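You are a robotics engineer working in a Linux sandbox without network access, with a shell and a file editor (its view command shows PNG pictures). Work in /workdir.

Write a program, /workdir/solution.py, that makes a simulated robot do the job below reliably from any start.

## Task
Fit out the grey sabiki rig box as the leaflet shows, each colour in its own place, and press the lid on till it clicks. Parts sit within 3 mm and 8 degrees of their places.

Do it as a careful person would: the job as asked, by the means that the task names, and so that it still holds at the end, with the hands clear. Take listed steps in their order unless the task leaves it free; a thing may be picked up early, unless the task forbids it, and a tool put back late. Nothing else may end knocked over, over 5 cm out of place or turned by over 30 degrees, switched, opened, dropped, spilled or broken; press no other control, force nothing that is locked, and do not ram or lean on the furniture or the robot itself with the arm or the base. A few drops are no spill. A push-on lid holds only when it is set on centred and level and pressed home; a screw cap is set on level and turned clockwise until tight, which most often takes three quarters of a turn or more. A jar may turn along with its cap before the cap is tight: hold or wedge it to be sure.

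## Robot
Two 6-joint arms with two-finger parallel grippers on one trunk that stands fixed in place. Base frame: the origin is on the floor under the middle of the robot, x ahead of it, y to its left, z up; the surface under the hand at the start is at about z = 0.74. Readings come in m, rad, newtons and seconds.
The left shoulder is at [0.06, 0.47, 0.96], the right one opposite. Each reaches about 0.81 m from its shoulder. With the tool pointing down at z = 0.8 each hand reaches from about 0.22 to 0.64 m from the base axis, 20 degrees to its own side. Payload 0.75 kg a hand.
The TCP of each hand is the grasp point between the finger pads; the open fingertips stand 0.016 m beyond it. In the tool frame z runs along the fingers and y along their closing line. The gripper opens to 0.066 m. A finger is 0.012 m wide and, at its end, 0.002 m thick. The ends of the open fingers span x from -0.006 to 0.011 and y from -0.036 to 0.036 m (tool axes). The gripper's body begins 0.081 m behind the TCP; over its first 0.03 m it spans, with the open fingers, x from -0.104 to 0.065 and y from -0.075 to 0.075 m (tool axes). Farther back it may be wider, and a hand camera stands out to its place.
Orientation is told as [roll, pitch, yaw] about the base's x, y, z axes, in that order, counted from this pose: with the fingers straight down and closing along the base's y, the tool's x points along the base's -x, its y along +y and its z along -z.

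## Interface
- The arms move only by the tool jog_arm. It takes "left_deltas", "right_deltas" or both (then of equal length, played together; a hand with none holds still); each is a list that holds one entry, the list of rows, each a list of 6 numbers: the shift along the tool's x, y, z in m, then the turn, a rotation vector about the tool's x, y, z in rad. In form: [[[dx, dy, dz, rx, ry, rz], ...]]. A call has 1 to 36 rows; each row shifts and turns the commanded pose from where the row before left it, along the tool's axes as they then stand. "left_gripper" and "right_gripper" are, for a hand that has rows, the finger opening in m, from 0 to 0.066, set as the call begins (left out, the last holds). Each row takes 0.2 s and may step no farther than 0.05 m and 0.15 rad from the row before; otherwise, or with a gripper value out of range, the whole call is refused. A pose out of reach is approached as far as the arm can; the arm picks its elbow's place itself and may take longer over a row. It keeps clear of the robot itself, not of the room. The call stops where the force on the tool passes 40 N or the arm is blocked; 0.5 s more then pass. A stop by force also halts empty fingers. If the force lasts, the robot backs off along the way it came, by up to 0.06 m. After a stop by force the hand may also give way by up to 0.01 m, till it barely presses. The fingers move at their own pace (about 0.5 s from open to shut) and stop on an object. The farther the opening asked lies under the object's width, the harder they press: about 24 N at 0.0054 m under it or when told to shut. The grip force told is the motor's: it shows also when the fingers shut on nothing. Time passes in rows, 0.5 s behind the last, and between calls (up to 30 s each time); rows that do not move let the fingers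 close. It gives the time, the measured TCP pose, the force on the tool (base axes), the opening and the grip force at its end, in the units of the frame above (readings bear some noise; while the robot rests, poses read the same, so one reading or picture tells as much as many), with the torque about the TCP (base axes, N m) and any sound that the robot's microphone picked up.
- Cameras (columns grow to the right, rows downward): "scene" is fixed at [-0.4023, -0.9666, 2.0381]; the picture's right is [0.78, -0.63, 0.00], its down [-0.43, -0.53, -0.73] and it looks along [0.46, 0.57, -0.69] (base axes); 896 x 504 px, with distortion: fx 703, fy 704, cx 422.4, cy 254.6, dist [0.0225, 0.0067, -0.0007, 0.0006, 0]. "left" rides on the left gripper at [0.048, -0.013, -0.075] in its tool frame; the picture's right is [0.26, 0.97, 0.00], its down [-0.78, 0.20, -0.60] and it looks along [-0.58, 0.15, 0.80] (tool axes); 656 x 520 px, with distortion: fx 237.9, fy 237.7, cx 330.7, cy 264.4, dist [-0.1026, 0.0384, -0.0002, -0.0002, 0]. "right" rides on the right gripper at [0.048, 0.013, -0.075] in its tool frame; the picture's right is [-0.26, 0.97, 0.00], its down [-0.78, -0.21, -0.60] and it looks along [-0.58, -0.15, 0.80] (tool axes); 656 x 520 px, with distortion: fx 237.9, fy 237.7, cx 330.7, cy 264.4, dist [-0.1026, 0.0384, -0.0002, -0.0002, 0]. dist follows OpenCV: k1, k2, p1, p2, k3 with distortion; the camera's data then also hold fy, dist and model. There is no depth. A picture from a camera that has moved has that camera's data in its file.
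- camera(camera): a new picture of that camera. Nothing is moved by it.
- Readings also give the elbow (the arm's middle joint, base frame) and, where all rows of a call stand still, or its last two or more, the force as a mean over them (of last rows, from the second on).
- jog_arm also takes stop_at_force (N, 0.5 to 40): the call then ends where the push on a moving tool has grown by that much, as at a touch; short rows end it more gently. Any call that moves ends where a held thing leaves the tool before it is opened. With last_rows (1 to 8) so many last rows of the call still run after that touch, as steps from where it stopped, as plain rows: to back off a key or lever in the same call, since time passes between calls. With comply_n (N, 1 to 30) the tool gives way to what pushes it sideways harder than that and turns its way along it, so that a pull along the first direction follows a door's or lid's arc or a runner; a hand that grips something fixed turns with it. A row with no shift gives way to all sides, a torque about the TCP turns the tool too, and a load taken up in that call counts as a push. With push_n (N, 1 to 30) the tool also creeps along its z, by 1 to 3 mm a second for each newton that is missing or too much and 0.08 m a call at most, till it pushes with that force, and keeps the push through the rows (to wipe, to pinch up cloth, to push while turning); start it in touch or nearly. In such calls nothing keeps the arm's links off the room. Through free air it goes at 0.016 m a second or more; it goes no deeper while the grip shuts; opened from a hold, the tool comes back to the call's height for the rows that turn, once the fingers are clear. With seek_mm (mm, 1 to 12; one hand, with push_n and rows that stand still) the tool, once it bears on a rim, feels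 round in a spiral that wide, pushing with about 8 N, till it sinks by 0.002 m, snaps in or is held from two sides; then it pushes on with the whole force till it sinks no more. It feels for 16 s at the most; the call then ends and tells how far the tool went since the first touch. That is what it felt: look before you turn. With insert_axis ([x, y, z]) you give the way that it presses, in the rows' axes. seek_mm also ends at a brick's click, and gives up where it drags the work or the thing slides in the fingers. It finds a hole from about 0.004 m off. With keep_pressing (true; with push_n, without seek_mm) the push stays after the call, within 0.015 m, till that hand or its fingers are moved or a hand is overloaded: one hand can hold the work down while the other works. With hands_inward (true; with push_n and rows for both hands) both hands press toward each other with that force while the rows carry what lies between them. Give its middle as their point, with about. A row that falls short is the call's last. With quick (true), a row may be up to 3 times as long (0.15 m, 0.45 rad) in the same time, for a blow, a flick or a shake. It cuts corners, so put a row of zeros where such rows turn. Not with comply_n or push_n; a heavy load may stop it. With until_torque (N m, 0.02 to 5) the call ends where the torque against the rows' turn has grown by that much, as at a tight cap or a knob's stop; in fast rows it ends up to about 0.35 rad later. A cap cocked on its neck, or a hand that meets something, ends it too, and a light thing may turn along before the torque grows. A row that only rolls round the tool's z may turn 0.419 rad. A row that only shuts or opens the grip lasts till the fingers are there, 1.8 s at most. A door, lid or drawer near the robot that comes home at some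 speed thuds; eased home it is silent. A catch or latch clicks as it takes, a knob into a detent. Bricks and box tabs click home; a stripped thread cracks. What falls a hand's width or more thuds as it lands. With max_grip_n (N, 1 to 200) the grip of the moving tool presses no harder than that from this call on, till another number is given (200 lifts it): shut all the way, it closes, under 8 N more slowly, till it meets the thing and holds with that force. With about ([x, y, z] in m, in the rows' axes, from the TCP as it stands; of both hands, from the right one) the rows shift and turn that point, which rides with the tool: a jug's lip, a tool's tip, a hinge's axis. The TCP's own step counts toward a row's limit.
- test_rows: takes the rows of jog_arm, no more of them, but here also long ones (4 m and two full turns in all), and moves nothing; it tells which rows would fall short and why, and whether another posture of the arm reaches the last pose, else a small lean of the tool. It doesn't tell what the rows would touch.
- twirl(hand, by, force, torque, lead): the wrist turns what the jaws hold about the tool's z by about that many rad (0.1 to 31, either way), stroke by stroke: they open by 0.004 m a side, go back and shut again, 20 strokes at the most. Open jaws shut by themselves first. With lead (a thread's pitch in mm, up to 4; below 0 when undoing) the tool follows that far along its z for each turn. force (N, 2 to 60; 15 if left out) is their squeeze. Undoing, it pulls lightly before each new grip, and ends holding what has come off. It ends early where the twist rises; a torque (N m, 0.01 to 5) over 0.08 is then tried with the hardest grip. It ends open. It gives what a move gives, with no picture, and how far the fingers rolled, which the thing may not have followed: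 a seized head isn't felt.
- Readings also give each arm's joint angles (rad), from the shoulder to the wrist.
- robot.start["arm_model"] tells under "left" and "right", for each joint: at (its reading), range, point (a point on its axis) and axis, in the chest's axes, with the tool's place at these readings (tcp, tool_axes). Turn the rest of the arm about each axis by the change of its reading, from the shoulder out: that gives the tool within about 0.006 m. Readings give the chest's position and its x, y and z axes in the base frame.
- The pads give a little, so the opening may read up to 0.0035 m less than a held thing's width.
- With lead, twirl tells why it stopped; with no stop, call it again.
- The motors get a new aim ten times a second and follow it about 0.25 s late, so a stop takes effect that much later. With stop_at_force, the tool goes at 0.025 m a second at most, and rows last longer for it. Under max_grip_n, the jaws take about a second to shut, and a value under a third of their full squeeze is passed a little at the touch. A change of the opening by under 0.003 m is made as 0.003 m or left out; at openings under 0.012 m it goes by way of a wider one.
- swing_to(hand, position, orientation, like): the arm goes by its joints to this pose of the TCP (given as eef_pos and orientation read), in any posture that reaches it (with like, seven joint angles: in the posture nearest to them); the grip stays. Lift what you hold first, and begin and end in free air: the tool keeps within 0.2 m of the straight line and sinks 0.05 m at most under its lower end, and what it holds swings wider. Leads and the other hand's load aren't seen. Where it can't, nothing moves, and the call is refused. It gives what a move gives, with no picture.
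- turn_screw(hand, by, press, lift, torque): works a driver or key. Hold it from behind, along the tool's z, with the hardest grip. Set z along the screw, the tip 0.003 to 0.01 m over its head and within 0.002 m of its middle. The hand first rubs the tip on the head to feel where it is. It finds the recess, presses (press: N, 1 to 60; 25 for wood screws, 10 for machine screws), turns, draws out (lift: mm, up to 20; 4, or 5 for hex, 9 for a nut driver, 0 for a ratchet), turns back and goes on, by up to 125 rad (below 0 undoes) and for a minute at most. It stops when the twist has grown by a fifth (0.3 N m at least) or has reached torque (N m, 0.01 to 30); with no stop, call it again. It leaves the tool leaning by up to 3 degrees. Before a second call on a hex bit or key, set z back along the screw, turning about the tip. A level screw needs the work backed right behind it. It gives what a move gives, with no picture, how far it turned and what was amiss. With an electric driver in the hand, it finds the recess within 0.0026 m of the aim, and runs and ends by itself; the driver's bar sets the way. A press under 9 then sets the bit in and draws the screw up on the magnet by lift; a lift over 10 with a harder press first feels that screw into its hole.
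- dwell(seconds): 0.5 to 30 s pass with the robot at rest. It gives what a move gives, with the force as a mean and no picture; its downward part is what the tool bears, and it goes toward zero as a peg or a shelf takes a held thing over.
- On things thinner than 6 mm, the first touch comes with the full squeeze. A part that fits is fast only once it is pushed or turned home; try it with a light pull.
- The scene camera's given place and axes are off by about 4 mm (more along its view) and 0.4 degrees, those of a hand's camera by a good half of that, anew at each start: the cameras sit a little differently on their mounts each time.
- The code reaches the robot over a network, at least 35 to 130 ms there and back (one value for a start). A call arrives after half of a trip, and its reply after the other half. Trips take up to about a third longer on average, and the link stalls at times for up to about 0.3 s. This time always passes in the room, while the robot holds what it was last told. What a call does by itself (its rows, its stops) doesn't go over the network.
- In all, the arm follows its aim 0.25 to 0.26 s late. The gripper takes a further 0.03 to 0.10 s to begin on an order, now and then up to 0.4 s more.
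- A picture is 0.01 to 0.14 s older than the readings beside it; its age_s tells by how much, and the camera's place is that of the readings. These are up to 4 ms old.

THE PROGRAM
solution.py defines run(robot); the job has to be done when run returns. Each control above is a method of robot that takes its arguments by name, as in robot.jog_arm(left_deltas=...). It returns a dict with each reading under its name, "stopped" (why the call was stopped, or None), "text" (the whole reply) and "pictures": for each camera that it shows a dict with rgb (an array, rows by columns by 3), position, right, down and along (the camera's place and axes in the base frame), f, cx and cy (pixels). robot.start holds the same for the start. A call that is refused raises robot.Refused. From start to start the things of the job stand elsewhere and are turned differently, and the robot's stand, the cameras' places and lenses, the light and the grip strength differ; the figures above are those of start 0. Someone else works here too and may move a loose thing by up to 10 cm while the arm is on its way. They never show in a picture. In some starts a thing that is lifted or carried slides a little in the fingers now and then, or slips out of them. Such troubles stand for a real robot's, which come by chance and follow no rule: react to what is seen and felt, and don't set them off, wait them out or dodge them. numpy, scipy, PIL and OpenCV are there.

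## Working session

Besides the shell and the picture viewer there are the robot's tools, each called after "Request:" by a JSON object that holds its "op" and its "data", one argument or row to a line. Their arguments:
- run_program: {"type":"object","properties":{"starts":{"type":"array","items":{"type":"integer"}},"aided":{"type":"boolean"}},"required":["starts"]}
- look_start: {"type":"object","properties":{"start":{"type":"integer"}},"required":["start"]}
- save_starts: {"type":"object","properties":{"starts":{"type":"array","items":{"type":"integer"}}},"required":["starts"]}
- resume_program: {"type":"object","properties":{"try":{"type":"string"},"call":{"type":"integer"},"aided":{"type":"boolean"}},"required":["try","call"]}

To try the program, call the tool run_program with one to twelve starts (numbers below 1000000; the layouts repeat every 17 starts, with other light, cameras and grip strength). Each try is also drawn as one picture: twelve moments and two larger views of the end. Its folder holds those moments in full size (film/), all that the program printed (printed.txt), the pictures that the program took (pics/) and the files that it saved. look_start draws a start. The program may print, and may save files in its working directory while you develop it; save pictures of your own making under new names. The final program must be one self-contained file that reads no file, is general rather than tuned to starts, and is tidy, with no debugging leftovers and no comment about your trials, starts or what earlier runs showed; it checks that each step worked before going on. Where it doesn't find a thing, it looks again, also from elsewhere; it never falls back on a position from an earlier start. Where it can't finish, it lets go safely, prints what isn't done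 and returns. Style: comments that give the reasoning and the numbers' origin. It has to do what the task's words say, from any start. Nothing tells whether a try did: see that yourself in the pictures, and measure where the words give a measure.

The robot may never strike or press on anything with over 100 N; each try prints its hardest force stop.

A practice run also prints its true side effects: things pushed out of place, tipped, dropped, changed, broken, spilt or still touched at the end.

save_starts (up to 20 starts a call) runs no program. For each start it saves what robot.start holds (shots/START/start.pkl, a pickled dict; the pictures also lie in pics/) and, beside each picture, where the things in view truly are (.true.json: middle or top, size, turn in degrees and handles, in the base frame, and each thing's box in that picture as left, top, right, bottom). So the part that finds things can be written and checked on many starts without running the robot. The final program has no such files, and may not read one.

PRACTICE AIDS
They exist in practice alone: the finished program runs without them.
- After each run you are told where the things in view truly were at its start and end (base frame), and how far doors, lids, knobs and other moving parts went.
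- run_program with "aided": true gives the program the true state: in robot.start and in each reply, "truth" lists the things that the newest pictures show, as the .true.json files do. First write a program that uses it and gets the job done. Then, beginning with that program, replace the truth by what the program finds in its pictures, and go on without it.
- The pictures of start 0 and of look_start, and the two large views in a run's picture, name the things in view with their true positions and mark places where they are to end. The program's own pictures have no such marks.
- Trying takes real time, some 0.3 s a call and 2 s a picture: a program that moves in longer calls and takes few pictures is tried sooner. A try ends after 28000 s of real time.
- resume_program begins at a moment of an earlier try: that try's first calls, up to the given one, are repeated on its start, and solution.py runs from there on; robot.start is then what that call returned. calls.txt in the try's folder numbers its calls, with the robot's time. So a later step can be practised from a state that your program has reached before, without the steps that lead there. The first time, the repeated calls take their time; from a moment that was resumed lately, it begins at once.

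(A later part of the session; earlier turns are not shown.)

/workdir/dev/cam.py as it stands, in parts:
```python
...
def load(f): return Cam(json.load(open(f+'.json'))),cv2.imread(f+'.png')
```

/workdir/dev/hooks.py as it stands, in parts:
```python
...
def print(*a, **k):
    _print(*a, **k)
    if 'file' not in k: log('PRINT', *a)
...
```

```bash
cd /workdir; for s in 5 13; do grep -B2 "== FIT" runs/011_start$s/log.txt | grep -E "see|FIT" | cut -c1-150| sed -E 's/  */ /g'; done; grep -hE "see .*(winder|lid)|load" runs/009_start{6,14,16}/log.txt | cut -c1-140 | sed -E 's/  */ /g' | head -60
```

```text
 57 118.6 see sinker rack True 0.83/370 0.83/358 moved (-0.3 -0.1 0.7 | 0.6 0.6 0.4) at [-31.8 57.9 19.7]
 57 118.6 == FIT sinker rack True (-0.3 -0.1 0.7 | 0.6 0.6 0.4)
 76 157.3 see 16 mm sinker True 0.71/82 0.73/83 moved (-0.2 -0.7 0.1 | 0.0 0.8 -0.0) at [-31.9 25.8 32.2]
 76 157.3 == FIT 16 mm sinker True (-0.2 -0.7 0.1 | 0.0 0.8 -0.0)
 134 256.1 see 14 mm sinker True 0.56/59 0.57/62 moved (0.5 0.2 0.0 | 0.1 -0.4 0.1) at [-31.3 47.6 32.2]
 134 256.1 == FIT 14 mm sinker True (0.5 0.2 0.0 | 0.1 -0.4 0.1)
 163 307.8 see 12 mm sinker True 0.51/60 0.52/63 moved (1.4 0.0 0.8 | -0.3 -0.5 -0.0) at [-32.3 70. 34.1]
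 163 307.8 == FIT 12 mm sinker True (1.4 0.0 0.8 | -0.3 -0.5 -0.0)
 184 347.9 == FIT 10 mm sinker False (2.8 -0.4 -0.8 | 2.6 0.1 -0.3)
 283 544.7 see long divider True 0.94/277 0.94/283 moved (-0.2 0.0 -0.5 | -0.4 -0.4 -0.2) at [-11.2 0. 19.5]
 283 544.7 == FIT long divider True (-0.2 0.0 -0.5 | -0.4 -0.4 -0.2)
 303 588.2 see short divider True 0.90/25 0.93/19 moved (-0.3 -1.1 -0.0 | -4.6 -0.1 -0.2) at [-31.8 4.9 21. ]
 303 588.2 == FIT short divider True (-0.3 -1.1 -0.0 | -4.6 -0.1 -0.2)
 353 674.8 see short divider True 0.93/72 0.95/50 moved (0.5 -1.1 -0.1 | 2.1 -0.8 -0.1) at [-31. -72.1 20.9]
 353 674.8 == FIT short divider True (0.5 -1.1 -0.1 | 2.1 -0.8 -0.1)
 374 714.1 see snap carton True 0.64/130 0.63/103 moved (-0.3 -0.2 1.4 | -0.2 0.8 0.1) at [-31.8 -90.7 29.4]
 374 714.1 == FIT snap carton True (-0.3 -0.2 1.4 | -0.2 0.8 0.1)
 48 100.7 see sinker rack True 0.86/397 0.85/365 moved (-0.1 -0.2 0.5 | 0.6 0.6 0.3) at [-31.6 57.8 19.5]
 48 100.7 == FIT sinker rack True (-0.1 -0.2 0.5 | 0.6 0.6 0.3)
 69 141.0 see 16 mm sinker True 0.71/85 0.74/89 moved (-0.8 -0.4 0.7 | 0.2 -0.4 0.0) at [-32.2 26.1 32.5]
 69 141.0 == FIT 16 mm sinker True (-0.8 -0.4 0.7 | 0.2 -0.4 0.0)
 92 182.1 see 14 mm sinker True 0.58/60 0.63/62 moved (0.5 0.2 0.6 | 0.1 -0.2 -0.0) at [-31.8 48.6 33. ]
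 92 182.1 == FIT 14 mm sinker True (0.5 0.2 0.6 | 0.1 -0.2 -0.0)
 109 215.6 see 12 mm sinker True 0.56/60 0.58/62 moved (1.3 0.8 0.7 | -0.4 -0.3 -0.1) at [-32.2 71.2 33.7]
 109 215.6 == FIT 12 mm sinker True (1.3 0.8 0.7 | -0.4 -0.3 -0.1)
 134 261.7 == FIT 10 mm sinker False None
 157 309.2 see long divider True 0.87/436 0.85/428 moved (-1.1 0.1 0.6 | 0.9 3.9 0.1) at [-12.1 0.1 20.6]
 157 309.2 == FIT long divider True (-1.1 0.1 0.6 | 0.9 3.9 0.1)
 182 357.3 see short divider True 0.83/31 0.96/18 moved (-0.3 -1.4 0.1 | 2.2 -0.7 0.0) at [-31.8 4.6 21.1]
 182 357.3 == FIT short divider True (-0.3 -1.4 0.1 | 2.2 -0.7 0.0)
 212 410.0 see short divider True 0.90/67 0.91/53 moved (0.5 -0.1 -0.4 | -0.8 -0.1 -0.4) at [-31. -71.1 20.6]
 212 410.0 == FIT short divider True (0.5 -0.1 -0.4 | -0.8 -0.1 -0.4)
 28 61.0 see green winder True 0.62/312 0.61/317 moved (0.0 0.9 0.3 | 2.3 0.2 0.3) at [-15. 287.9 26.5]
 34 128.3 see green winder True 0.66/282 0.66/283 moved (-0.1 -0.7 -0.2 | -1.6 -0.2 -0.1) at [-15.1 287.3 26.3]
 41 140.1 see green winder True 0.61/306 moved (0.0 0.7 -0.1 | 0.7 0.0 -0.6) at [-15. 287.9 26.2]
 44 148.6 load True 0.58/305 0.56/302 moved(tool) (-0.0 0.1 0.2 | 0.0 -0.3 0.6) at [10.5 -0.2 50.9]
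 50 157.1 load True 0.57/304 0.57/305 moved(tool) (0.3 -0.3 -0.1 | 0.9 0.4 -0.1) at [22.5 0.8 49.5]
 56 165.2 load True 0.64/303 0.61/299 moved(tool) (-0.4 0.3 -0.1 | -0.9 -0.1 0.0) at [20.8 -1.1 51. ]
 59 168.8 load True 0.59/303 0.58/298 moved(tool) (-0.1 -0.1 0.1 | 0.2 -0.1 0.1) at [18.9 -0.5 48.9]
 65 177.3 load True 0.57/307 0.57/306 moved(tool) (0.6 -0.0 0.2 | 0.2 0.2 -0.5) at [17.9 -0.9 47.6]
 71 185.3 load True 0.58/306 0.56/306 moved(tool) (-0.3 -0.0 -0.1 | -0.0 -0.1 0.2) at [19.1 0.3 51.9]
 78 199.8 see green winder True 0.62/317 0.62/317 moved (2.2 0.0 0.5 | 1.5 -0.2 0.8) at [21.7 0. 29. ]
 80 208.1 see red winder True 0.58/323 0.58/325 moved (-0.7 -0.1 0.4 | -0.4 -0.0 0.6) at [-15.7 218.9 26.6]
 82 211.8 see red winder True 0.56/329 0.56/326 moved (-0.7 -0.2 -0.0 | -0.1 -0.0 0.2) at [-16.3 218.7 26.5]
 87 218.9 see red winder True 0.60/278 moved (0.0 -0.8 0.4 | 0.0 0.2 0.9) at [-16.3 217.9 26.9]
 90 226.3 load True 0.64/265 0.62/264 moved(tool) (-0.5 -0.7 -0.4 | 0.5 -0.4 -0.1) at [16.7 88.5 61.4]
 96 234.5 load True 0.57/265 0.59/261 moved(tool) (-0.1 0.5 0.1 | -1.0 -0.1 -0.5) at [19.3 91.8 48. ]
 102 242.1 load True 0.55/272 0.57/259 moved(tool) (-0.7 0.4 1.0 | -0.5 -0.9 0.1) at [21.3 87.7 48.3]
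 108 250.2 load True 0.56/272 0.58/275 moved(tool) (-0.1 0.4 0.2 | -0.7 -0.2 -0.3) at [19.5 91.1 48.9]
 114 257.8 load True 0.61/270 0.61/269 moved(tool) (-0.2 0.2 0.2 | -0.2 -0.2 -0.1) at [19.2 88. 51.1]
 120 266.2 load True 0.61/263 0.60/264 moved(tool) (0.8 -1.1 -0.7 | 2.3 1.1 0.5) at [19.2 89.7 49.1]
 127 278.6 load True 0.62/265 0.62/266 moved(tool) (-0.2 0.2 -0.1 | -0.5 -0.2 0.2) at [19.5 91. 62.5]
 133 286.6 load True 0.60/268 0.54/271 moved(tool) (0.4 -0.2 -0.2 | 0.5 0.5 -0.1) at [18.3 89.2 49.2]
 139 294.4 load True 0.59/267 0.58/265 moved(tool) (-0.2 0.2 0.3 | -0.4 -0.1 -0.0) at [20.4 90.7 49.2]
 145 302.1 load True 0.60/267 0.60/268 moved(tool) (-0.2 -0.0 0.1 | 0.1 -0.2 0.1) at [20.2 91.6 48.4]
 151 310.3 load True 0.59/265 0.57/267 moved(tool) (-0.1 0.0 0.2 | -0.0 -0.1 0.0) at [18.7 90.5 48.6]
 153 312.6 load True 0.60/265 0.58/265 moved(tool) (-0.0 0.0 0.1 | 0.0 0.0 0.0) at [19. 90.2 48.9]
 158 321.9 see red winder True 0.56/296 0.56/302 moved (0.1 -0.3 2.0 | -0.7 -0.3 -0.1) at [19.6 89.7 30.5]
 28 58.5 see purple winder True 0.62/330 0.62/328 moved (-0.0 0.4 -0.2 | 1.0 -0.0 -0.1) at [-15. 253.4 26. ]
 30 119.8 see purple winder True 0.58/335 0.58/338 moved (0.1 -0.4 0.3 | -0.9 -0.1 0.3) at [-14.9 253. 26.2]
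 33 124.7 see purple winder True 0.53/275 moved (0.2 0.4 -0.0 | -1.1 -0.2 0.4) at [-14.7 253.4 26.2]
 36 132.6 load True 0.55/266 0.59/266 moved(tool) (-0.4 0.3 0.2 | -0.8 -0.4 -0.1) at [17.4 -1.5 58.2]
 42 140.8 load True 0.55/273 0.55/270 moved(tool) (0.1 0.1 -0.2 | -0.3 0.2 -0.3) at [19.9 0.2 51.4]
 48 148.5 load True 0.63/267 0.61/260 moved(tool) (0.1 -0.2 0.0 | 0.6 0.0 0.2) at [20.1 1.4 47.9]
 51 152.5 load True 0.60/271 0.60/264 moved(tool) (0.3 -0.1 -0.3 | 0.1 0.3 -0.2) at [19.1 -0.6 48.4]
 57 159.8 load True 0.60/271 0.60/263 moved(tool) (-0.0 -0.0 0.0 | 0.0 -0.1 -0.0) at [19.7 -0.5 48.3]
 65 174.3 load True 0.60/267 0.61/267 moved(tool) (-0.5 -0.1 0.5 | 0.7 -0.6 0.2) at [17.6 -0.1 62.3]
 69 179.3 load True 0.63/271 0.63/264 moved(tool) (0.1 0.1 0.3 | 0.0 0.1 -0.2) at [19.6 0.5 48.3]
 75 187.3 load True 0.62/269 0.62/263 moved(tool) (-0.2 0.0 0.0 | 0.0 -0.1 0.1) at [19.4 1. 49.5]
 81 195.0 load True 0.61/269 0.60/262 moved(tool) (-0.1 -0.1 -0.1 | 0.0 -0.1 0.2) at [18.8 -1.4 50.9]
 87 202.9 load True 0.62/271 0.63/270 moved(tool) (0.1 -0.0 0.1 | 0.1 0.2 -0.1) at [19.8 -0.1 48.7]
 92 211.3 see purple winder True 0.71/255 0.74/227 moved (1.4 0.6 2.4 | 2.1 0.5 0.5) at [20.9 0.6 30.9]
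 96 230.7 see purple winder True 0.72/311 0.72/305 moved (0.4 -0.8 -0.2 | -1.6 0.0 0.1) at [21.3 -0.2 30.7]
 100 236.2 see purple winder True 0.63/310 0.64/302 moved (0.0 0.1 -0.4 | 0.3 0.1 -0.0) at [21.3 -0.1 30.3]
 105 244.2 see purple winder True 0.64/283 moved (-1.0 -0.7 0.2 | 1.7 -0.1 -0.1) at [20.3 -0.8 30.5]
 108 250.9 load True 0.61/289 0.58/276 moved(tool) (0.9 0.2 0.3 | 0.6 0.2 0.8) at [ 24.3 -92.2 60.3]
 114 259.2 load True 0.58/294 0.58/293 moved(tool) (-0.2 -0.0 0.3 | -0.1 -0.4 -0.3) at [ 24. -88.9 55.4]
 120 266.6 load True 0.57/295 0.51/282 moved(tool) (-0.6 -0.1 0.4 | -0.1 -0.7 -0.3) at [ 17.1 -90. 46.1]
 124 271.7 load True 0.56/298 0.54/290 moved(tool) (-0.0 -0.0 -0.0 | -0.0 -0.0 -0.1) at [ 19.8 -90. 50.4]
 129 280.0 see purple winder True 0.59/348 0.60/344 moved (-1.1 0.5 2.1 | 1.1 0.1 -0.2) at [ 18.4 -89.5 30.6]
 27 70.8 see lid True 0.60/472 0.60/472 moved (-0.3 0.3 -0.3 | 0.2 -0.2 0.1) at [ -25.3 -254.7 22.7]
 29 74.9 see lid True 0.62/413 0.62/413 moved (0.1 -0.1 0.3 | -0.0 0.8 -0.0) at [ -25.2 -254.8 23.1]
 32 79.7 see lid True 0.62/321 moved (0.9 -0.1 -0.1 | 0.1 -0.2 -0.1) at [ -24.4 -254.9 23. ]
 36 92.8 load True 0.51/315 0.54/316 moved(tool) (-0.5 -0.2 8.3 | -0.3 1.2 0.1) at [-2.4 2.3 51.2]
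 38 96.1 load True 0.50/315 0.50/315 moved(tool) (-0.1 0.0 0.2 | -0.0 -0.0 -0.1) at [ 0.5 0.3 63.4]
 44 104.8 load True 0.52/315 0.52/315 moved(tool) (-0.1 0.1 -0.0 | -0.1 -0.2 -0.0) at [-0.5 1.3 48.9]
 50 113.0 load True 0.51/315 0.51/315 moved(tool) (-0.0 -0.0 0.0 | 0.0 0.0 -0.0) at [-0. -0.1 47.8]
 54 118.5 load True 0.51/315 0.51/315 moved(tool) (0.0 0.0 -0.0 | -0.0 0.0 0.0) at [ 0.4 -0.1 49.7]
 58 125.8 see lid True 0.57/426 0.56/426 moved (0.5 0.3 1.5 | -0.2 -0.5 0.1) at [ 0.5 0.3 42.5]
```

```bash
cd /workdir; grep -h SOUND runs/*/log.txt | cut -c1-300 | head; grep -h "first jog_arm" -A22 runs/011_start5/log.txt | cut -c1-900 | head -30; cat > tmp/t.py <<'E'
import pickle
R=pickle.load(open('runs/011_start13/rec.pkl','rb'))['sends']
ks=set()
for r in R:
    new=set(r['reply'])-ks
    if new: print(r['n'],{k:r['reply'][k] for k in new if k!='text'})
    ks|=new
E
python3 tmp/t.py
```

```text
 159  323.6 SOUND heard: thud
   3   16.4 first jog_arm ['stopped', 'text', 't', 'left_eef_pos', 'left_orientation', 'left_force', 'left_mean force', 'left_moment', 'left_finger_gap', 'left_finger_force', 'left_joint angles', 'left_elbow', 'right_eef_pos', 'right_orientation', 'right_force', 'right_mean force', 'right_moment', 'right_finger_gap', 'right_finger_force', 'right_joint angles', 'right_elbow', "right joints allow a turn about the tool's z of", 'chest position', 'chest axes', 'truth', 'pictures'] t: 16.4
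left_eef_pos: [0.2995, 0.3308, 0.9953]
left_orientation: [0.011, 0.017, 0.002]
left_force: [1.9, -0.9, 0.3]
left_mean force: [1.34, -0.73, 0.22]
left_moment: [0.02, 0.03, -0.01]
left_finger_gap: 0.066
left_finger_force: 0.1
left_joint angles: [0.525, -0.23, 0.0, 2.04, 0.002, 1.353, 0.527]
left_elbow: [0.051, 0.4751, 1.2657]
right_eef_pos: [0.299, -0.3307, 0.9941]
right_orientation: [-0.011, 0.018, 0.0]
right_force: [0.3, 0.2, -0.7]
right_mean force: [0.67, 0.25, -0.72]
right_moment: [0.07, -0.08, 0.04]
right_finger_gap: 0.0197
right_finger_force: 0.1
right_joint angles: [0.529, -0.23, 0.0, 2.042, 0.0, 1.351, 0.527]
right_elbow: [0.0507, -0.475, 1.2659]
right joints allow a turn about the tool's z of: [2.443, -3.491]
chest position: [0.0001, -0.0, 0.9599]
chest axes: [[1.0, 0.0, 0.0], [0.0, 1.0, 0.0], [0.0, 0.0, 1.0]]
   3   16.4     fingers r 20.0 -> 19.7 N 0.1 {}
3 {'right_force': [1.6, 1.6, 0.0], 'right_finger_force': 0.1, 'right_elbow': [0.0509, -0.4751, 1.266], 'stopped': None, 'right_orientation': [-0.012, 0.017, 0.002], 'left_orientation': [0.008, 0.018, -0.002], 'chest position': [0.0001, -0.0, 0.9599], 'right_moment': [0.02, 0.04, -0.02], 'left_eef_pos': [0.2997, 0.3309, 0.9945], 'left_elbow': [0.0511, 0.475, 1.266], 't': 15.1, 'left_mean force': [1.59, -0.87, 0.38], 'left_finger_gap': 0.066, 'left_finger_force': 0.1, 'right_eef_pos': [0.2993, -0.3304, 0.9952], 'right_mean force': [1.16, 0.74, 0.23], 'right_finger_gap': 0.0204, 'left_joint angles': [0.525, -0.23, 0.0, 2.04, 0.0, 1.351, 0.524], 'chest axes': [[1.0, 0.0, 0.0], [0.0, 1.0, 0.0], [0.0, 0.0, 1.0]], "right joints allow a turn about the tool's z of": [2.443, -3.491], 'left_moment': [0.01, 0.05, 0.0], 'left_force': [2.6, -0.6, 0.0], 'right_joint angles': [0.529, -0.23, 0.0, 2.039, -0.002, 1.354, 0.525]}
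7 {"left joints allow a turn about the tool's z of": [3.491, -2.443]}
```

```bash
cd /workdir && ls -la src dev && wc -l src/*.py && cat src/10_geom.py src/20_vision.py
```

```text
dev:
total 108
drwxr-xr-x 2 agent agent 4096 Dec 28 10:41 .
drwxr-xr-x 9 agent agent 4096 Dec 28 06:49 ..
-rw-r--r-- 1 agent agent 3345 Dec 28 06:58 D.json
-rw-r--r-- 1 agent agent 1349 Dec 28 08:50 armdata.py
-rw-r--r-- 1 agent agent  500 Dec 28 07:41 build.py
-rw-r--r-- 1 agent agent 1144 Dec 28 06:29 cam.py
-rw-r--r-- 1 agent agent  191 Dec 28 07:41 e1.py
-rw-r--r-- 1 agent agent  580 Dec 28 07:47 e2.py
-rw-r--r-- 1 agent agent 1611 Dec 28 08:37 e3.py
-rw-r--r-- 1 agent agent  448 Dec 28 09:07 ed.py
-rw-r--r-- 1 agent agent 4141 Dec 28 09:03 fake.py
-rw-r--r-- 1 agent agent 2984 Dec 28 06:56 fitD.py
-rw-r--r-- 1 agent agent 3086 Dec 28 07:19 fitF.py
-rw-r--r-- 1 agent agent 6087 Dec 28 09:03 hooks.py
-rw-r--r-- 1 agent agent 1512 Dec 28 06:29 kin.py
-rwxr-xr-x 1 agent agent  289 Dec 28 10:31 lg.sh
-rw-r--r-- 1 agent agent 1360 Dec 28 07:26 lib.py
-rw-r--r-- 1 agent agent 6208 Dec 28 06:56 model0.py
-rw-r--r-- 1 agent agent  999 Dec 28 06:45 ortho.py
-rw-r--r-- 1 agent agent  552 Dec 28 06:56 ov.py
-rw-r--r-- 1 agent agent 1068 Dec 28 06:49 reg.py
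-rw-r--r-- 1 agent agent 2159 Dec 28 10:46 show.py
-rw-r--r-- 1 agent agent 1379 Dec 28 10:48 tfind.py
-rw-r--r-- 1 agent agent  909 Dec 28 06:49 util.py

src:
total 112
drwxr-xr-x 2 agent agent  4096 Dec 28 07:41 .
drwxr-xr-x 9 agent agent  4096 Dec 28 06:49 ..
-rw-r--r-- 1 agent agent  7591 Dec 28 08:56 10_geom.py
-rw-r--r-- 1 agent agent 13429 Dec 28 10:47 20_vision.py
-rw-r--r-- 1 agent agent  3257 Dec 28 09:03 30_kit.py
-rw-r--r-- 1 agent agent 12376 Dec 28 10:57 40_parts.py
-rw-r--r-- 1 agent agent 14325 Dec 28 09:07 50_arm.py
-rw-r--r-- 1 agent agent 11094 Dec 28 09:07 60_plan.py
-rw-r--r-- 1 agent agent  7784 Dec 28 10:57 70_find.py
-rw-r--r-- 1 agent agent  9589 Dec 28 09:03 80_bench.py
-rw-r--r-- 1 agent agent  8681 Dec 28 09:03 85_work.py
  193 src/10_geom.py
  257 src/20_vision.py
   62 src/30_kit.py
  244 src/40_parts.py
  281 src/50_arm.py
  214 src/60_plan.py
  139 src/70_find.py
  199 src/80_bench.py
  209 src/85_work.py
 1798 total
import copy
import functools
import itertools

import cv2
import numpy as np
from scipy.optimize import linear_sum_assignment
from scipy.spatial.transform import Rotation

# ------------------------------------------------------------------ poses
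# Lengths are millimetres and poses are 4 x 4 matrices throughout.

X, Y, Z = np.eye(3)
DEG = np.pi / 180


def unit(v):
    v = np.asarray(v, float)
    return v / np.maximum(np.linalg.norm(v, axis=-1, keepdims=True), 1e-12)


def rotation(vector):
    angle = np.linalg.norm(vector)
    if angle < 1e-12:
        return np.eye(3)
    x, y, z = np.asarray(vector) / angle
    k = np.array([[0, -z, y], [z, 0, -x], [-y, x, 0]])
    return np.eye(3) + np.sin(angle) * k + (1 - np.cos(angle)) * k @ k


def rotvec(matrix):
    return Rotation.from_matrix(matrix[:3, :3]).as_rotvec()


def pose(position=(0, 0, 0), axes=np.eye(3)):
    result = np.eye(4)
    result[:3, :3], result[:3, 3] = axes, position
    return result


def turn(vector):
    return pose(axes=rotation(vector))


def inverse(t):
    return pose(-t[:3, :3].T @ t[:3, 3], t[:3, :3].T)


def carry(t, points):
    return np.asarray(points, float) @ t[:3, :3].T + t[:3, 3]


def squared_up(axes):
    u, _, vt = np.linalg.svd(axes)
    return u @ vt


def nudged(t, step):
    """The pose shifted by step[:3] and turned about its own origin by step[3:], both in outer axes."""
    return pose(t[:3, 3] + step[:3], rotation(step[3:]) @ t[:3, :3])


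def difference(a, b):
    """The step that nudges pose b onto pose a."""
    return np.r_[a[:3, 3] - b[:3, 3], rotvec(a[:3, :3] @ b[:3, :3].T)]


def raised(t, height):
    return pose(t[:3, 3] + height * Z, t[:3, :3])


def spread(shift, angle, axes=np.eye(3), lever=np.zeros(3)):
    """Covariance of a step from standard deviations (mm, degrees) along the given axes.

    The lever leads from the point that the turns are about to the origin of what is stepped.
    """
    root = np.kron(np.eye(2), axes[:3, :3])
    root[:3, 3:] = np.cross(axes[:3, :3].T, lever).T
    root = root * np.r_[np.broadcast_to(shift, 3), np.broadcast_to(angle, 3) * DEG]
    return root @ root.T


# ------------------------------------------------------------------ shapes

class Solid:
    """A convex solid lofted through rings of corners, with points strewn along its edges.

    The light comes from above: 'shade' is the share of a level face's brightness that an upright one shows.
    """

    SPACING = 1.5

    def __init__(self, rings, colour, smooth=False, drawn=True, shade=0.65):
        v = np.array(rings, float)
        k, n = v.shape[:2]
        w = np.roll(v, -1, 1)
        sides = np.cross(w[1:] - v[:-1], v[1:] - w[:-1]).reshape(-1, 3)
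        caps = np.cross(v[[0, -1]], w[[0, -1]]).sum(1)
        normals = unit(np.vstack([sides, caps]))
        on_face = np.vstack([((v[1:] + w[1:] + v[:-1] + w[:-1]) / 4).reshape(-1, 3), v[[0, -1]].mean(1)])
        self.corners = v.reshape(-1, 3)
        self.centre = self.corners.mean(0)
        self.radius = np.linalg.norm(self.corners - self.centre, axis=1).max()
        self.normals = normals * np.sign(((on_face - self.centre) * normals).sum(1))[:, None]
        self.offsets = (self.normals * on_face).sum(1)
        self.colour, self.drawn, self.shade = np.array(colour, float), drawn, shade

        side = np.arange((k - 1) * n).reshape(k - 1, n)
        layers = np.vstack([np.full(n, side.size), side, np.full(n, side.size + 1)])
        start = np.vstack([v.reshape(-1, 3), v[:-1].reshape(-1, 3)])
        run = np.vstack([w.reshape(-1, 3), v[1:].reshape(-1, 3)]) - start
        faces = np.array([np.r_[layers[:-1].ravel(), side.ravel()],
                          np.r_[layers[1:].ravel(), np.roll(side, 1, 1).ravel()]])
        # The facets of a round solid meet in edges that show only as its outline.
        sharp = np.r_[np.ones(k * n, bool), np.full(side.size, not smooth)]
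        length = np.linalg.norm(run, axis=1)
        count = np.where(length < 0.3, 0, np.ceil(length / self.SPACING)).astype(int)
        edge = np.repeat(np.arange(len(run)), count)
        share = (np.arange(len(edge)) - np.repeat(np.cumsum(count) - count, count) + 0.5) / count[edge]
        self.edge_points = start[edge] + share[:, None] * run[edge]
        self.edge_runs = run[edge] / count[edge, None]
        self.edge_normals = self.normals[faces[:, edge]]
        self.edge_sharp = sharp[edge]


def block(xs, ys, zs, colour, **options):
    ring = [(xs[0], ys[0]), (xs[1], ys[0]), (xs[1], ys[1]), (xs[0], ys[1])]
    return Solid([[(x, y, z) for x, y in ring] for z in zs], colour, **options)


def lathe(profile, colour, at=(0, 0), facets=32, **options):
    """A solid of revolution about z; the profile is a list of (radius, z)."""
    angles = np.arange(facets) * 2 * np.pi / facets
    grow = 2 / (1 + np.cos(np.pi / facets))      # the facets straddle the true circle
    return Solid([np.c_[at[0] + r * grow * np.cos(angles), at[1] + r * grow * np.sin(angles), np.full(facets, z)]
                  for r, z in profile], colour, smooth=True, **options)


def spot(radius, at, z, colour):
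    """A round mark on a level face: a screw head, or the mouth of a hole."""
    return lathe([(radius, z - 1), (radius, z + 0.05)], colour, at, facets=24)


class Shape:
    """A rigid group of solids."""

    def __init__(self, solids):
        self.solids = solids
        drawn = [s for s in solids if s.drawn]
        self.points = np.vstack([s.edge_points for s in drawn])
        self.runs = np.vstack([s.edge_runs for s in drawn])
        self.normals = np.concatenate([s.edge_normals for s in drawn], 1)
        self.sharp = np.concatenate([s.edge_sharp for s in drawn])
        self.lots = np.arange(len(self.points)) * 0.618034 % 1     # evenly spread, for thinning out
        self.centres = np.array([s.centre for s in solids])
        self.radii = np.array([s.radius for s in solids])
        self.corners = np.vstack([s.corners for s in solids])
        self.radius = np.linalg.norm(self.corners, axis=1).max()


class Body:
    """A shape at a pose."""

    def __init__(self, shape, where=np.eye(4)):
        self.shape, self.pose = shape, where


def cast(bodies, eye, rays):
    """Distance, shaded colour and body index of what each unit ray from the eye meets first."""
    depth = np.full(len(rays), np.inf)
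    colour = np.tile(np.array(BACKGROUND, float), (len(rays), 1))
    owner = np.full(len(rays), -1)
    for index, body in enumerate(bodies):
        shape, origin, local = body.shape, carry(inverse(body.pose), eye), rays @ body.pose[:3, :3]
        toward = shape.centres - origin
        ahead = toward @ local.T
        near = (ahead ** 2 >= ((toward ** 2).sum(1) - shape.radii ** 2)[:, None]) & (ahead > -shape.radii[:, None])
        for solid, candidates in zip(shape.solids, near):
            rows = np.flatnonzero(candidates)
            if not len(rows):
                continue
            slope = solid.normals @ local[rows].T
            reach = (solid.offsets - solid.normals @ origin)[:, None] / np.where(slope == 0, 1e-12, slope)
            entries = np.where(slope < 0, reach, -np.inf)
            entry = entries.max(0)
            hit = (entry > 0) & (entry < np.where(slope < 0, np.inf, reach).min(0)) & (entry < depth[rows])
            rows = rows[hit]
            up = solid.normals[entries[:, hit].argmax(0)] @ body.pose[2, :3]
            depth[rows], owner[rows] = entry[hit], index
            colour[rows] = solid.colour * (solid.shade + (1 - solid.shade) * up.clip(-0.2, 1))[:, None]
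    return depth, colour, owner


# ------------------------------------------------------------------ pictures

class View:
    """A picture with its lens and the pose of its camera (columns: right, down, along)."""

    def __init__(self, picture):
        self.rgb = np.asarray(picture["rgb"])[:, :, :3].astype(np.float32)
        self.size = np.array(self.rgb.shape[1::-1])
        self.focal = np.array([picture["f"], picture.get("fy", picture["f"])])
        self.middle = np.array([picture["cx"], picture["cy"]])
        self.lens = np.array(picture.get("dist", np.zeros(5)), float)
        axes = np.array([picture["right"], picture["down"], picture["along"]], float).T
        self.told = pose(1000 * np.array(picture["position"]), squared_up(axes))
        self.pose = self.told
        self.hand = []          # the bodies that ride with the camera and hide part of its picture

    @property
    def eye(self):
        return self.pose[:3, 3]

    def _distort(self, flat):
        k1, k2, p1, p2, k3 = self.lens
        x, y = flat[..., 0], flat[..., 1]
        r = x * x + y * y
        gain = 1 + r * (k1 + r * (k2 + r * k3))
        return np.stack([x * gain + 2 * p1 * x * y + p2 * (r + 2 * x * x),
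                         y * gain + p1 * (r + 2 * y * y) + 2 * p2 * x * y], -1)

    def pixels(self, points):
        local = (points - self.eye) @ self.pose[:3, :3]
        return self._distort(local[..., :2] / np.maximum(local[..., 2:], 1.0)) * self.focal + self.middle

    def rays(self, pixels):
        seen = (np.asarray(pixels, float) - self.middle) / self.focal
        flat = seen.copy()
        for _ in range(12):
            flat += 0.8 * (seen - self._distort(flat))
        return unit(np.concatenate([flat, np.ones_like(flat[..., :1])], -1) @ self.pose[:3, :3].T)

    def at_height(self, pixels, z):
        rays = self.rays(pixels)
        return self.eye + rays * (z - self.eye[2]) / np.minimum(rays[..., 2:], -1e-6)

    def shows(self, pixels, margin=3):
        inside = (pixels > margin) & (pixels < (self.size - 1 - margin).astype(np.float32))
        return inside[..., 0] & inside[..., 1]

    def colours(self, pixels):
        return lookup(self.rgb, pixels)

    @functools.lru_cache(maxsize=5)
    def slopes(self, blur):
        """Gradients in x and y of the blurred picture, and that picture."""
        soft = cv2.GaussianBlur(self.rgb, (0, 0), blur)
        return cv2.Sobel(soft, -1, 1, 0, scale=0.125), cv2.Sobel(soft, -1, 0, 1, scale=0.125), soft


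def lookup(image, pixels):
    """Bilinear samples of an image at pixel positions of any shape."""
    pixels = np.asarray(pixels, np.float32)
    flat = pixels.reshape(-1, 2)
    padded = np.zeros((len(flat) // 512 * 512 + 512, 2), np.float32)
    padded[:len(flat)] = flat
    found = cv2.remap(image, padded.reshape(-1, 512, 2), None, cv2.INTER_LINEAR, borderMode=cv2.BORDER_REPLICATE)
    return found.reshape(len(padded), -1)[:len(flat)].reshape(pixels.shape[:-1] + image.shape[2:])


DARK = 12.0     # grey levels added before ratios are taken, so that grain in the shadows is no edge


class Edges:
    """The visible edge points of some bodies, each with the change of colour expected across it.

    Colour changes are ratios, so they hold under any brightness and colour cast. With 'shadow',
    either side may also lie in a shadow that deep (a logarithm), such as the hand casts on a part.
    """

    def __init__(self, view, bodies, others, most=1200, side=1.2, shun=(), shadow=0.0):
        points, runs, lots, source = [], [], [], []
        for index, body in enumerate(bodies):
            shape = body.shape
            facing = ((carry(inverse(body.pose), view.eye) - shape.points) * shape.normals).sum(-1) > 0
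            rows = np.flatnonzero((facing[0] != facing[1]) | (facing[0] & shape.sharp))
            points.append(carry(body.pose, shape.points[rows]))
            runs.append(shape.runs[rows] @ body.pose[:3, :3].T)
            lots.append(shape.lots[rows])
            source.append(np.c_[np.full(len(rows), index), rows])
        points, runs, lots, source = map(np.concatenate, (points, runs, lots, source))
        pixels = view.pixels(points)
        along = view.pixels(points + runs) - pixels
        length = np.linalg.norm(along, axis=1)
        inside = view.shows(pixels) & ((points - view.eye) @ view.pose[:3, 2] > 10)
        # About one point in 2 px is all that holds news; about half of those picked turn out hidden.
        pitch = max(2.0, np.minimum(length[inside], 8).sum() / (2 * most))
        rows = np.flatnonzero(inside & (lots < length / pitch))
        everything = list(bodies) + list(others) + list(shun)
        distance = np.linalg.norm(points[rows] - view.eye, axis=1)
        rows = rows[cast(everything, view.eye, unit(points[rows] - view.eye))[0] > distance - 0.4]
        across = unit(along[rows])[:, ::-1] * [1, -1]
        _, colour, _ = cast(everything, view.eye, view.rays(
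            np.concatenate([pixels[rows] + side * across, pixels[rows] - side * across])))
        change = np.subtract(*np.split(np.log(colour + DARK), 2))
        size = np.linalg.norm(change, axis=1)
        keep = size > 0.12
        if shun:
            # Beside a finger the finger's own outline would be taken for the edge.
            probes = np.concatenate([pixels[rows] + (side + 3) * across, pixels[rows] - (side + 3) * across])
            keep &= (cast(shun, view.eye, view.rays(probes))[2] < 0).reshape(2, -1).all(0)
        rows = rows[keep]
        self.points, self.runs, self.source = points[rows], runs[rows], source[rows]
        self.size = size[keep]
        changes = [unit(change[keep])] + [0.88 * unit(change[keep] + s * shadow) for s in (-1, 1) if shadow]
        self.changes = np.stack(changes, 1).astype(np.float32)

    def __len__(self):
        return len(self.points)

    def in_picture(self, view, motion, pivot):
        """Pixels, their derivatives by a step about the pivot, and the directions across the edges."""
        points = carry(motion, self.points)
        pixels = view.pixels(points)
        by_shift = np.stack([view.pixels(points + 0.1 * axis) - pixels for axis in (X, Y, Z)], -1) / 0.1
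        by_turn = np.cross((points - pivot)[:, None], by_shift)
        across = unit(np.einsum("nij,nj->ni", by_shift, self.runs @ motion[:3, :3].T))[:, ::-1] * [1, -1]
        return pixels, np.concatenate([by_shift, by_turn], -1), across

    def response(self, view, pixels, across, blur):
        """How much the picture at pixels (points x trials x 2) looks like each edge, from 0 to 1, and the raw slope."""
        gx, gy, soft = (np.ascontiguousarray(lookup(image, pixels).swapaxes(1, 2)) for image in view.slopes(blur))
        nx, ny = across.T.astype(np.float32)[:, :, None, None]
        slope = gx * nx + gy * ny
        scale = np.float32(2.5 * np.hypot(blur, 0.8)) / (soft + DARK)       # from a blurred step's slope to its height
        wanted = np.maximum((self.changes @ (slope * scale)).max(1), 0)
        total = ((gx * gx + gy * gy) * scale * scale).sum(1)
        # An edge of another direction or another colour change counts for little.
        strength = wanted * wanted * wanted / (total + 1e-4)
        half = np.minimum(0.25 * self.size, 0.25).astype(np.float32)[:, None]
        return strength ** 2 / (strength ** 2 + half ** 2) * view.shows(pixels, 1), (self.changes @ slope).max(1)

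    def candidates(self, view, pixels, across, reach, blur):
        """Offsets (px) and strengths of the three best edges within reach across each point."""
        pitch = max(1.0, blur / 1.5)
        offsets = np.arange(-np.ceil(reach / pitch) - 1, np.ceil(reach / pitch) + 2) * pitch
        strength, slope = self.response(view, pixels[:, None] + offsets[:, None] * across[:, None], across, blur)
        before, here, after = slope[:, :-2], slope[:, 1:-1], slope[:, 2:]
        strength = strength[:, 1:-1] * ((here > before) & (here >= after))
        place = offsets[1:-1] + 0.5 * pitch * (before - after) / np.minimum(before + after - 2 * here, -1e-6)
        best = np.argsort(-strength, axis=1)[:, :3]
        return np.take_along_axis(place, best, 1).clip(-99, 99), np.take_along_axis(strength, best, 1)


class Match:
    """Outcome of a fit: the pose, its covariance, and the share of the expected edges that was seen."""

    def __init__(self, where, cov, score, count):
        self.pose, self.cov, self.score, self.count = where, cov, score, count


def rough_steps(view, edges, pivot, cov, blurs, keep):
    """The best few steps from a random search within the covariance, narrowed down blur by blur."""
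    random = np.random.default_rng(0)
    values, vectors = np.linalg.eigh(cov)
    root = vectors * np.sqrt(values.clip(0))
    pixels, slopes, across = edges.in_picture(view, np.eye(4), pivot)
    moves = (slopes @ root).astype(np.float32)
    sway = np.sqrt((moves ** 2).sum(1).mean(0)) + 1e-6          # px moved per standard deviation
    trials = random.normal(size=(900, 6))
    trials[0] = 0
    for blur in blurs:
        places = pixels[:, None].astype(np.float32) + (moves @ trials.T.astype(np.float32)).transpose(0, 2, 1)
        score = edges.response(view, places, across, blur)[0].mean(0) - 0.004 * (trials ** 2).sum(1)
        ranked = trials[np.argsort(-score)]
        best = []
        for trial in ranked[:200]:
            if len(best) < 6 and all(np.linalg.norm((trial - b) * sway) > 1.5 * blur for b in best):
                best.append(trial)
        jitter = random.normal(size=(len(best), 60, 6)) * np.minimum(0.6 * blur / sway, 0.6)
        jitter[:, 0] = 0
        trials = (np.array(best)[:, None] + jitter).reshape(-1, 6)
    return [root @ b for b in best[:keep]]


def refine(view, edges, frame, step, cov, reaches, prior=None):
    """Fit the pose of a frame that carries the edges, starting a step away from it."""
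    information = np.linalg.inv(cov)
    prior = frame if prior is None else prior
    now = nudged(frame, step)
    normal, score = information, 0.0
    if len(edges) < 8:
        return Match(now, cov, score, len(edges))
    for reach in reaches:
        pixels, slopes, across = edges.in_picture(view, now @ inverse(frame), now[:3, 3])
        jacobian = np.einsum("ni,nij->nj", across, slopes)
        place, strength = edges.candidates(view, pixels, across, reach, 0.8 if reach < 7 else 1.5)
        off, step = difference(now, prior), np.zeros(6)
        for width in np.geomspace(reach / 2, max(reach / 5, 0.7), 6):
            miss = place - (jacobian @ step)[:, None]
            weight = strength * np.exp(-0.5 * (miss / width) ** 2)
            weight /= weight.sum(1, keepdims=True) + 0.25
            # Neighbouring points share their errors: together they count as 1 px each, not a fraction.
            scale = 1 / max(width, 1.0) ** 2
            normal = information + scale * jacobian.T @ (weight.sum(1)[:, None] * jacobian)
            step = np.linalg.solve(normal, scale * jacobian.T @ (weight * place).sum(1) - information @ off)
        score = (strength * np.exp(-0.5 * (place - (jacobian @ step)[:, None]) ** 2)).max(1).mean()
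        now = nudged(now, step)
    return Match(now, np.linalg.inv(normal), score, len(edges))


def sway_px(view, edges, pivot, cov):
    """How far the edges may lie off in the picture (root mean square, px)."""
    slopes = edges.in_picture(view, np.eye(4), pivot)[1]
    return np.sqrt(np.einsum("nij,jk,nik->n", slopes, cov, slopes).mean())


def align(view, bodies, others, frame, cov, **options):
    """Match of the frame that carries the bodies; the bodies themselves are left where they are."""
    edges = Edges(view, bodies, others, 500, **options)
    if len(edges) < 8:
        return Match(frame, cov, 0.0, 0)
    sway = sway_px(view, edges, frame[:3, 3], cov)
    steps = [np.zeros(6)]
    if sway > 3:
        blurs = [blur for blur in (8.0, 5.0, 3.0, 1.5) if blur < sway / 2.5] or [1.5]
        coarse = Edges(view, bodies, others, 200, side=max(blurs[0] / 1.5, 1.2), **options)
        if len(coarse) >= 8:
            steps += rough_steps(view, coarse, frame[:3, 3], cov, blurs + [1.5], 3)
    reaches = (8, 4) if sway > 3 else (5,)
    return max((refine(view, edges, frame, step, cov, reaches) for step in steps), key=lambda m: m.score)


def fit_body(view, body, others, cov, shun=(), shadow=0.6):
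    """Match of one body near its pose."""
    rough = align(view, [body], others, body.pose, cov, shun=shun, shadow=shadow)
    edges = Edges(view, [Body(body.shape, rough.pose)], others, shun=shun, shadow=shadow)
    return refine(view, edges, rough.pose, np.zeros(6), cov, (4, 2.5), prior=body.pose)


def fit_camera(view, bodies, others, frame, cov, shun=()):
    """Correct the view's pose by bodies that are known to stand still.

    The camera rides on the frame, as do the shunned bodies (the fingers and what they hold);
    all are moved. Returns the match of the frame.
    """
    def ride(world_motion):
        back = inverse(world_motion)
        view.pose = back @ view.pose
        for body in shun:
            body.pose = back @ body.pose
        return back

    now = ride(align(view, bodies, others, frame, cov, shun=shun).pose @ inverse(frame)) @ frame
    edges = Edges(view, bodies, others, 1500, shun=shun)
    match = refine(view, edges, now, np.zeros(6), cov, (4, 2.5), prior=now @ inverse(frame) @ now)
    match.pose = ride(match.pose @ inverse(now)) @ now
    return match
```

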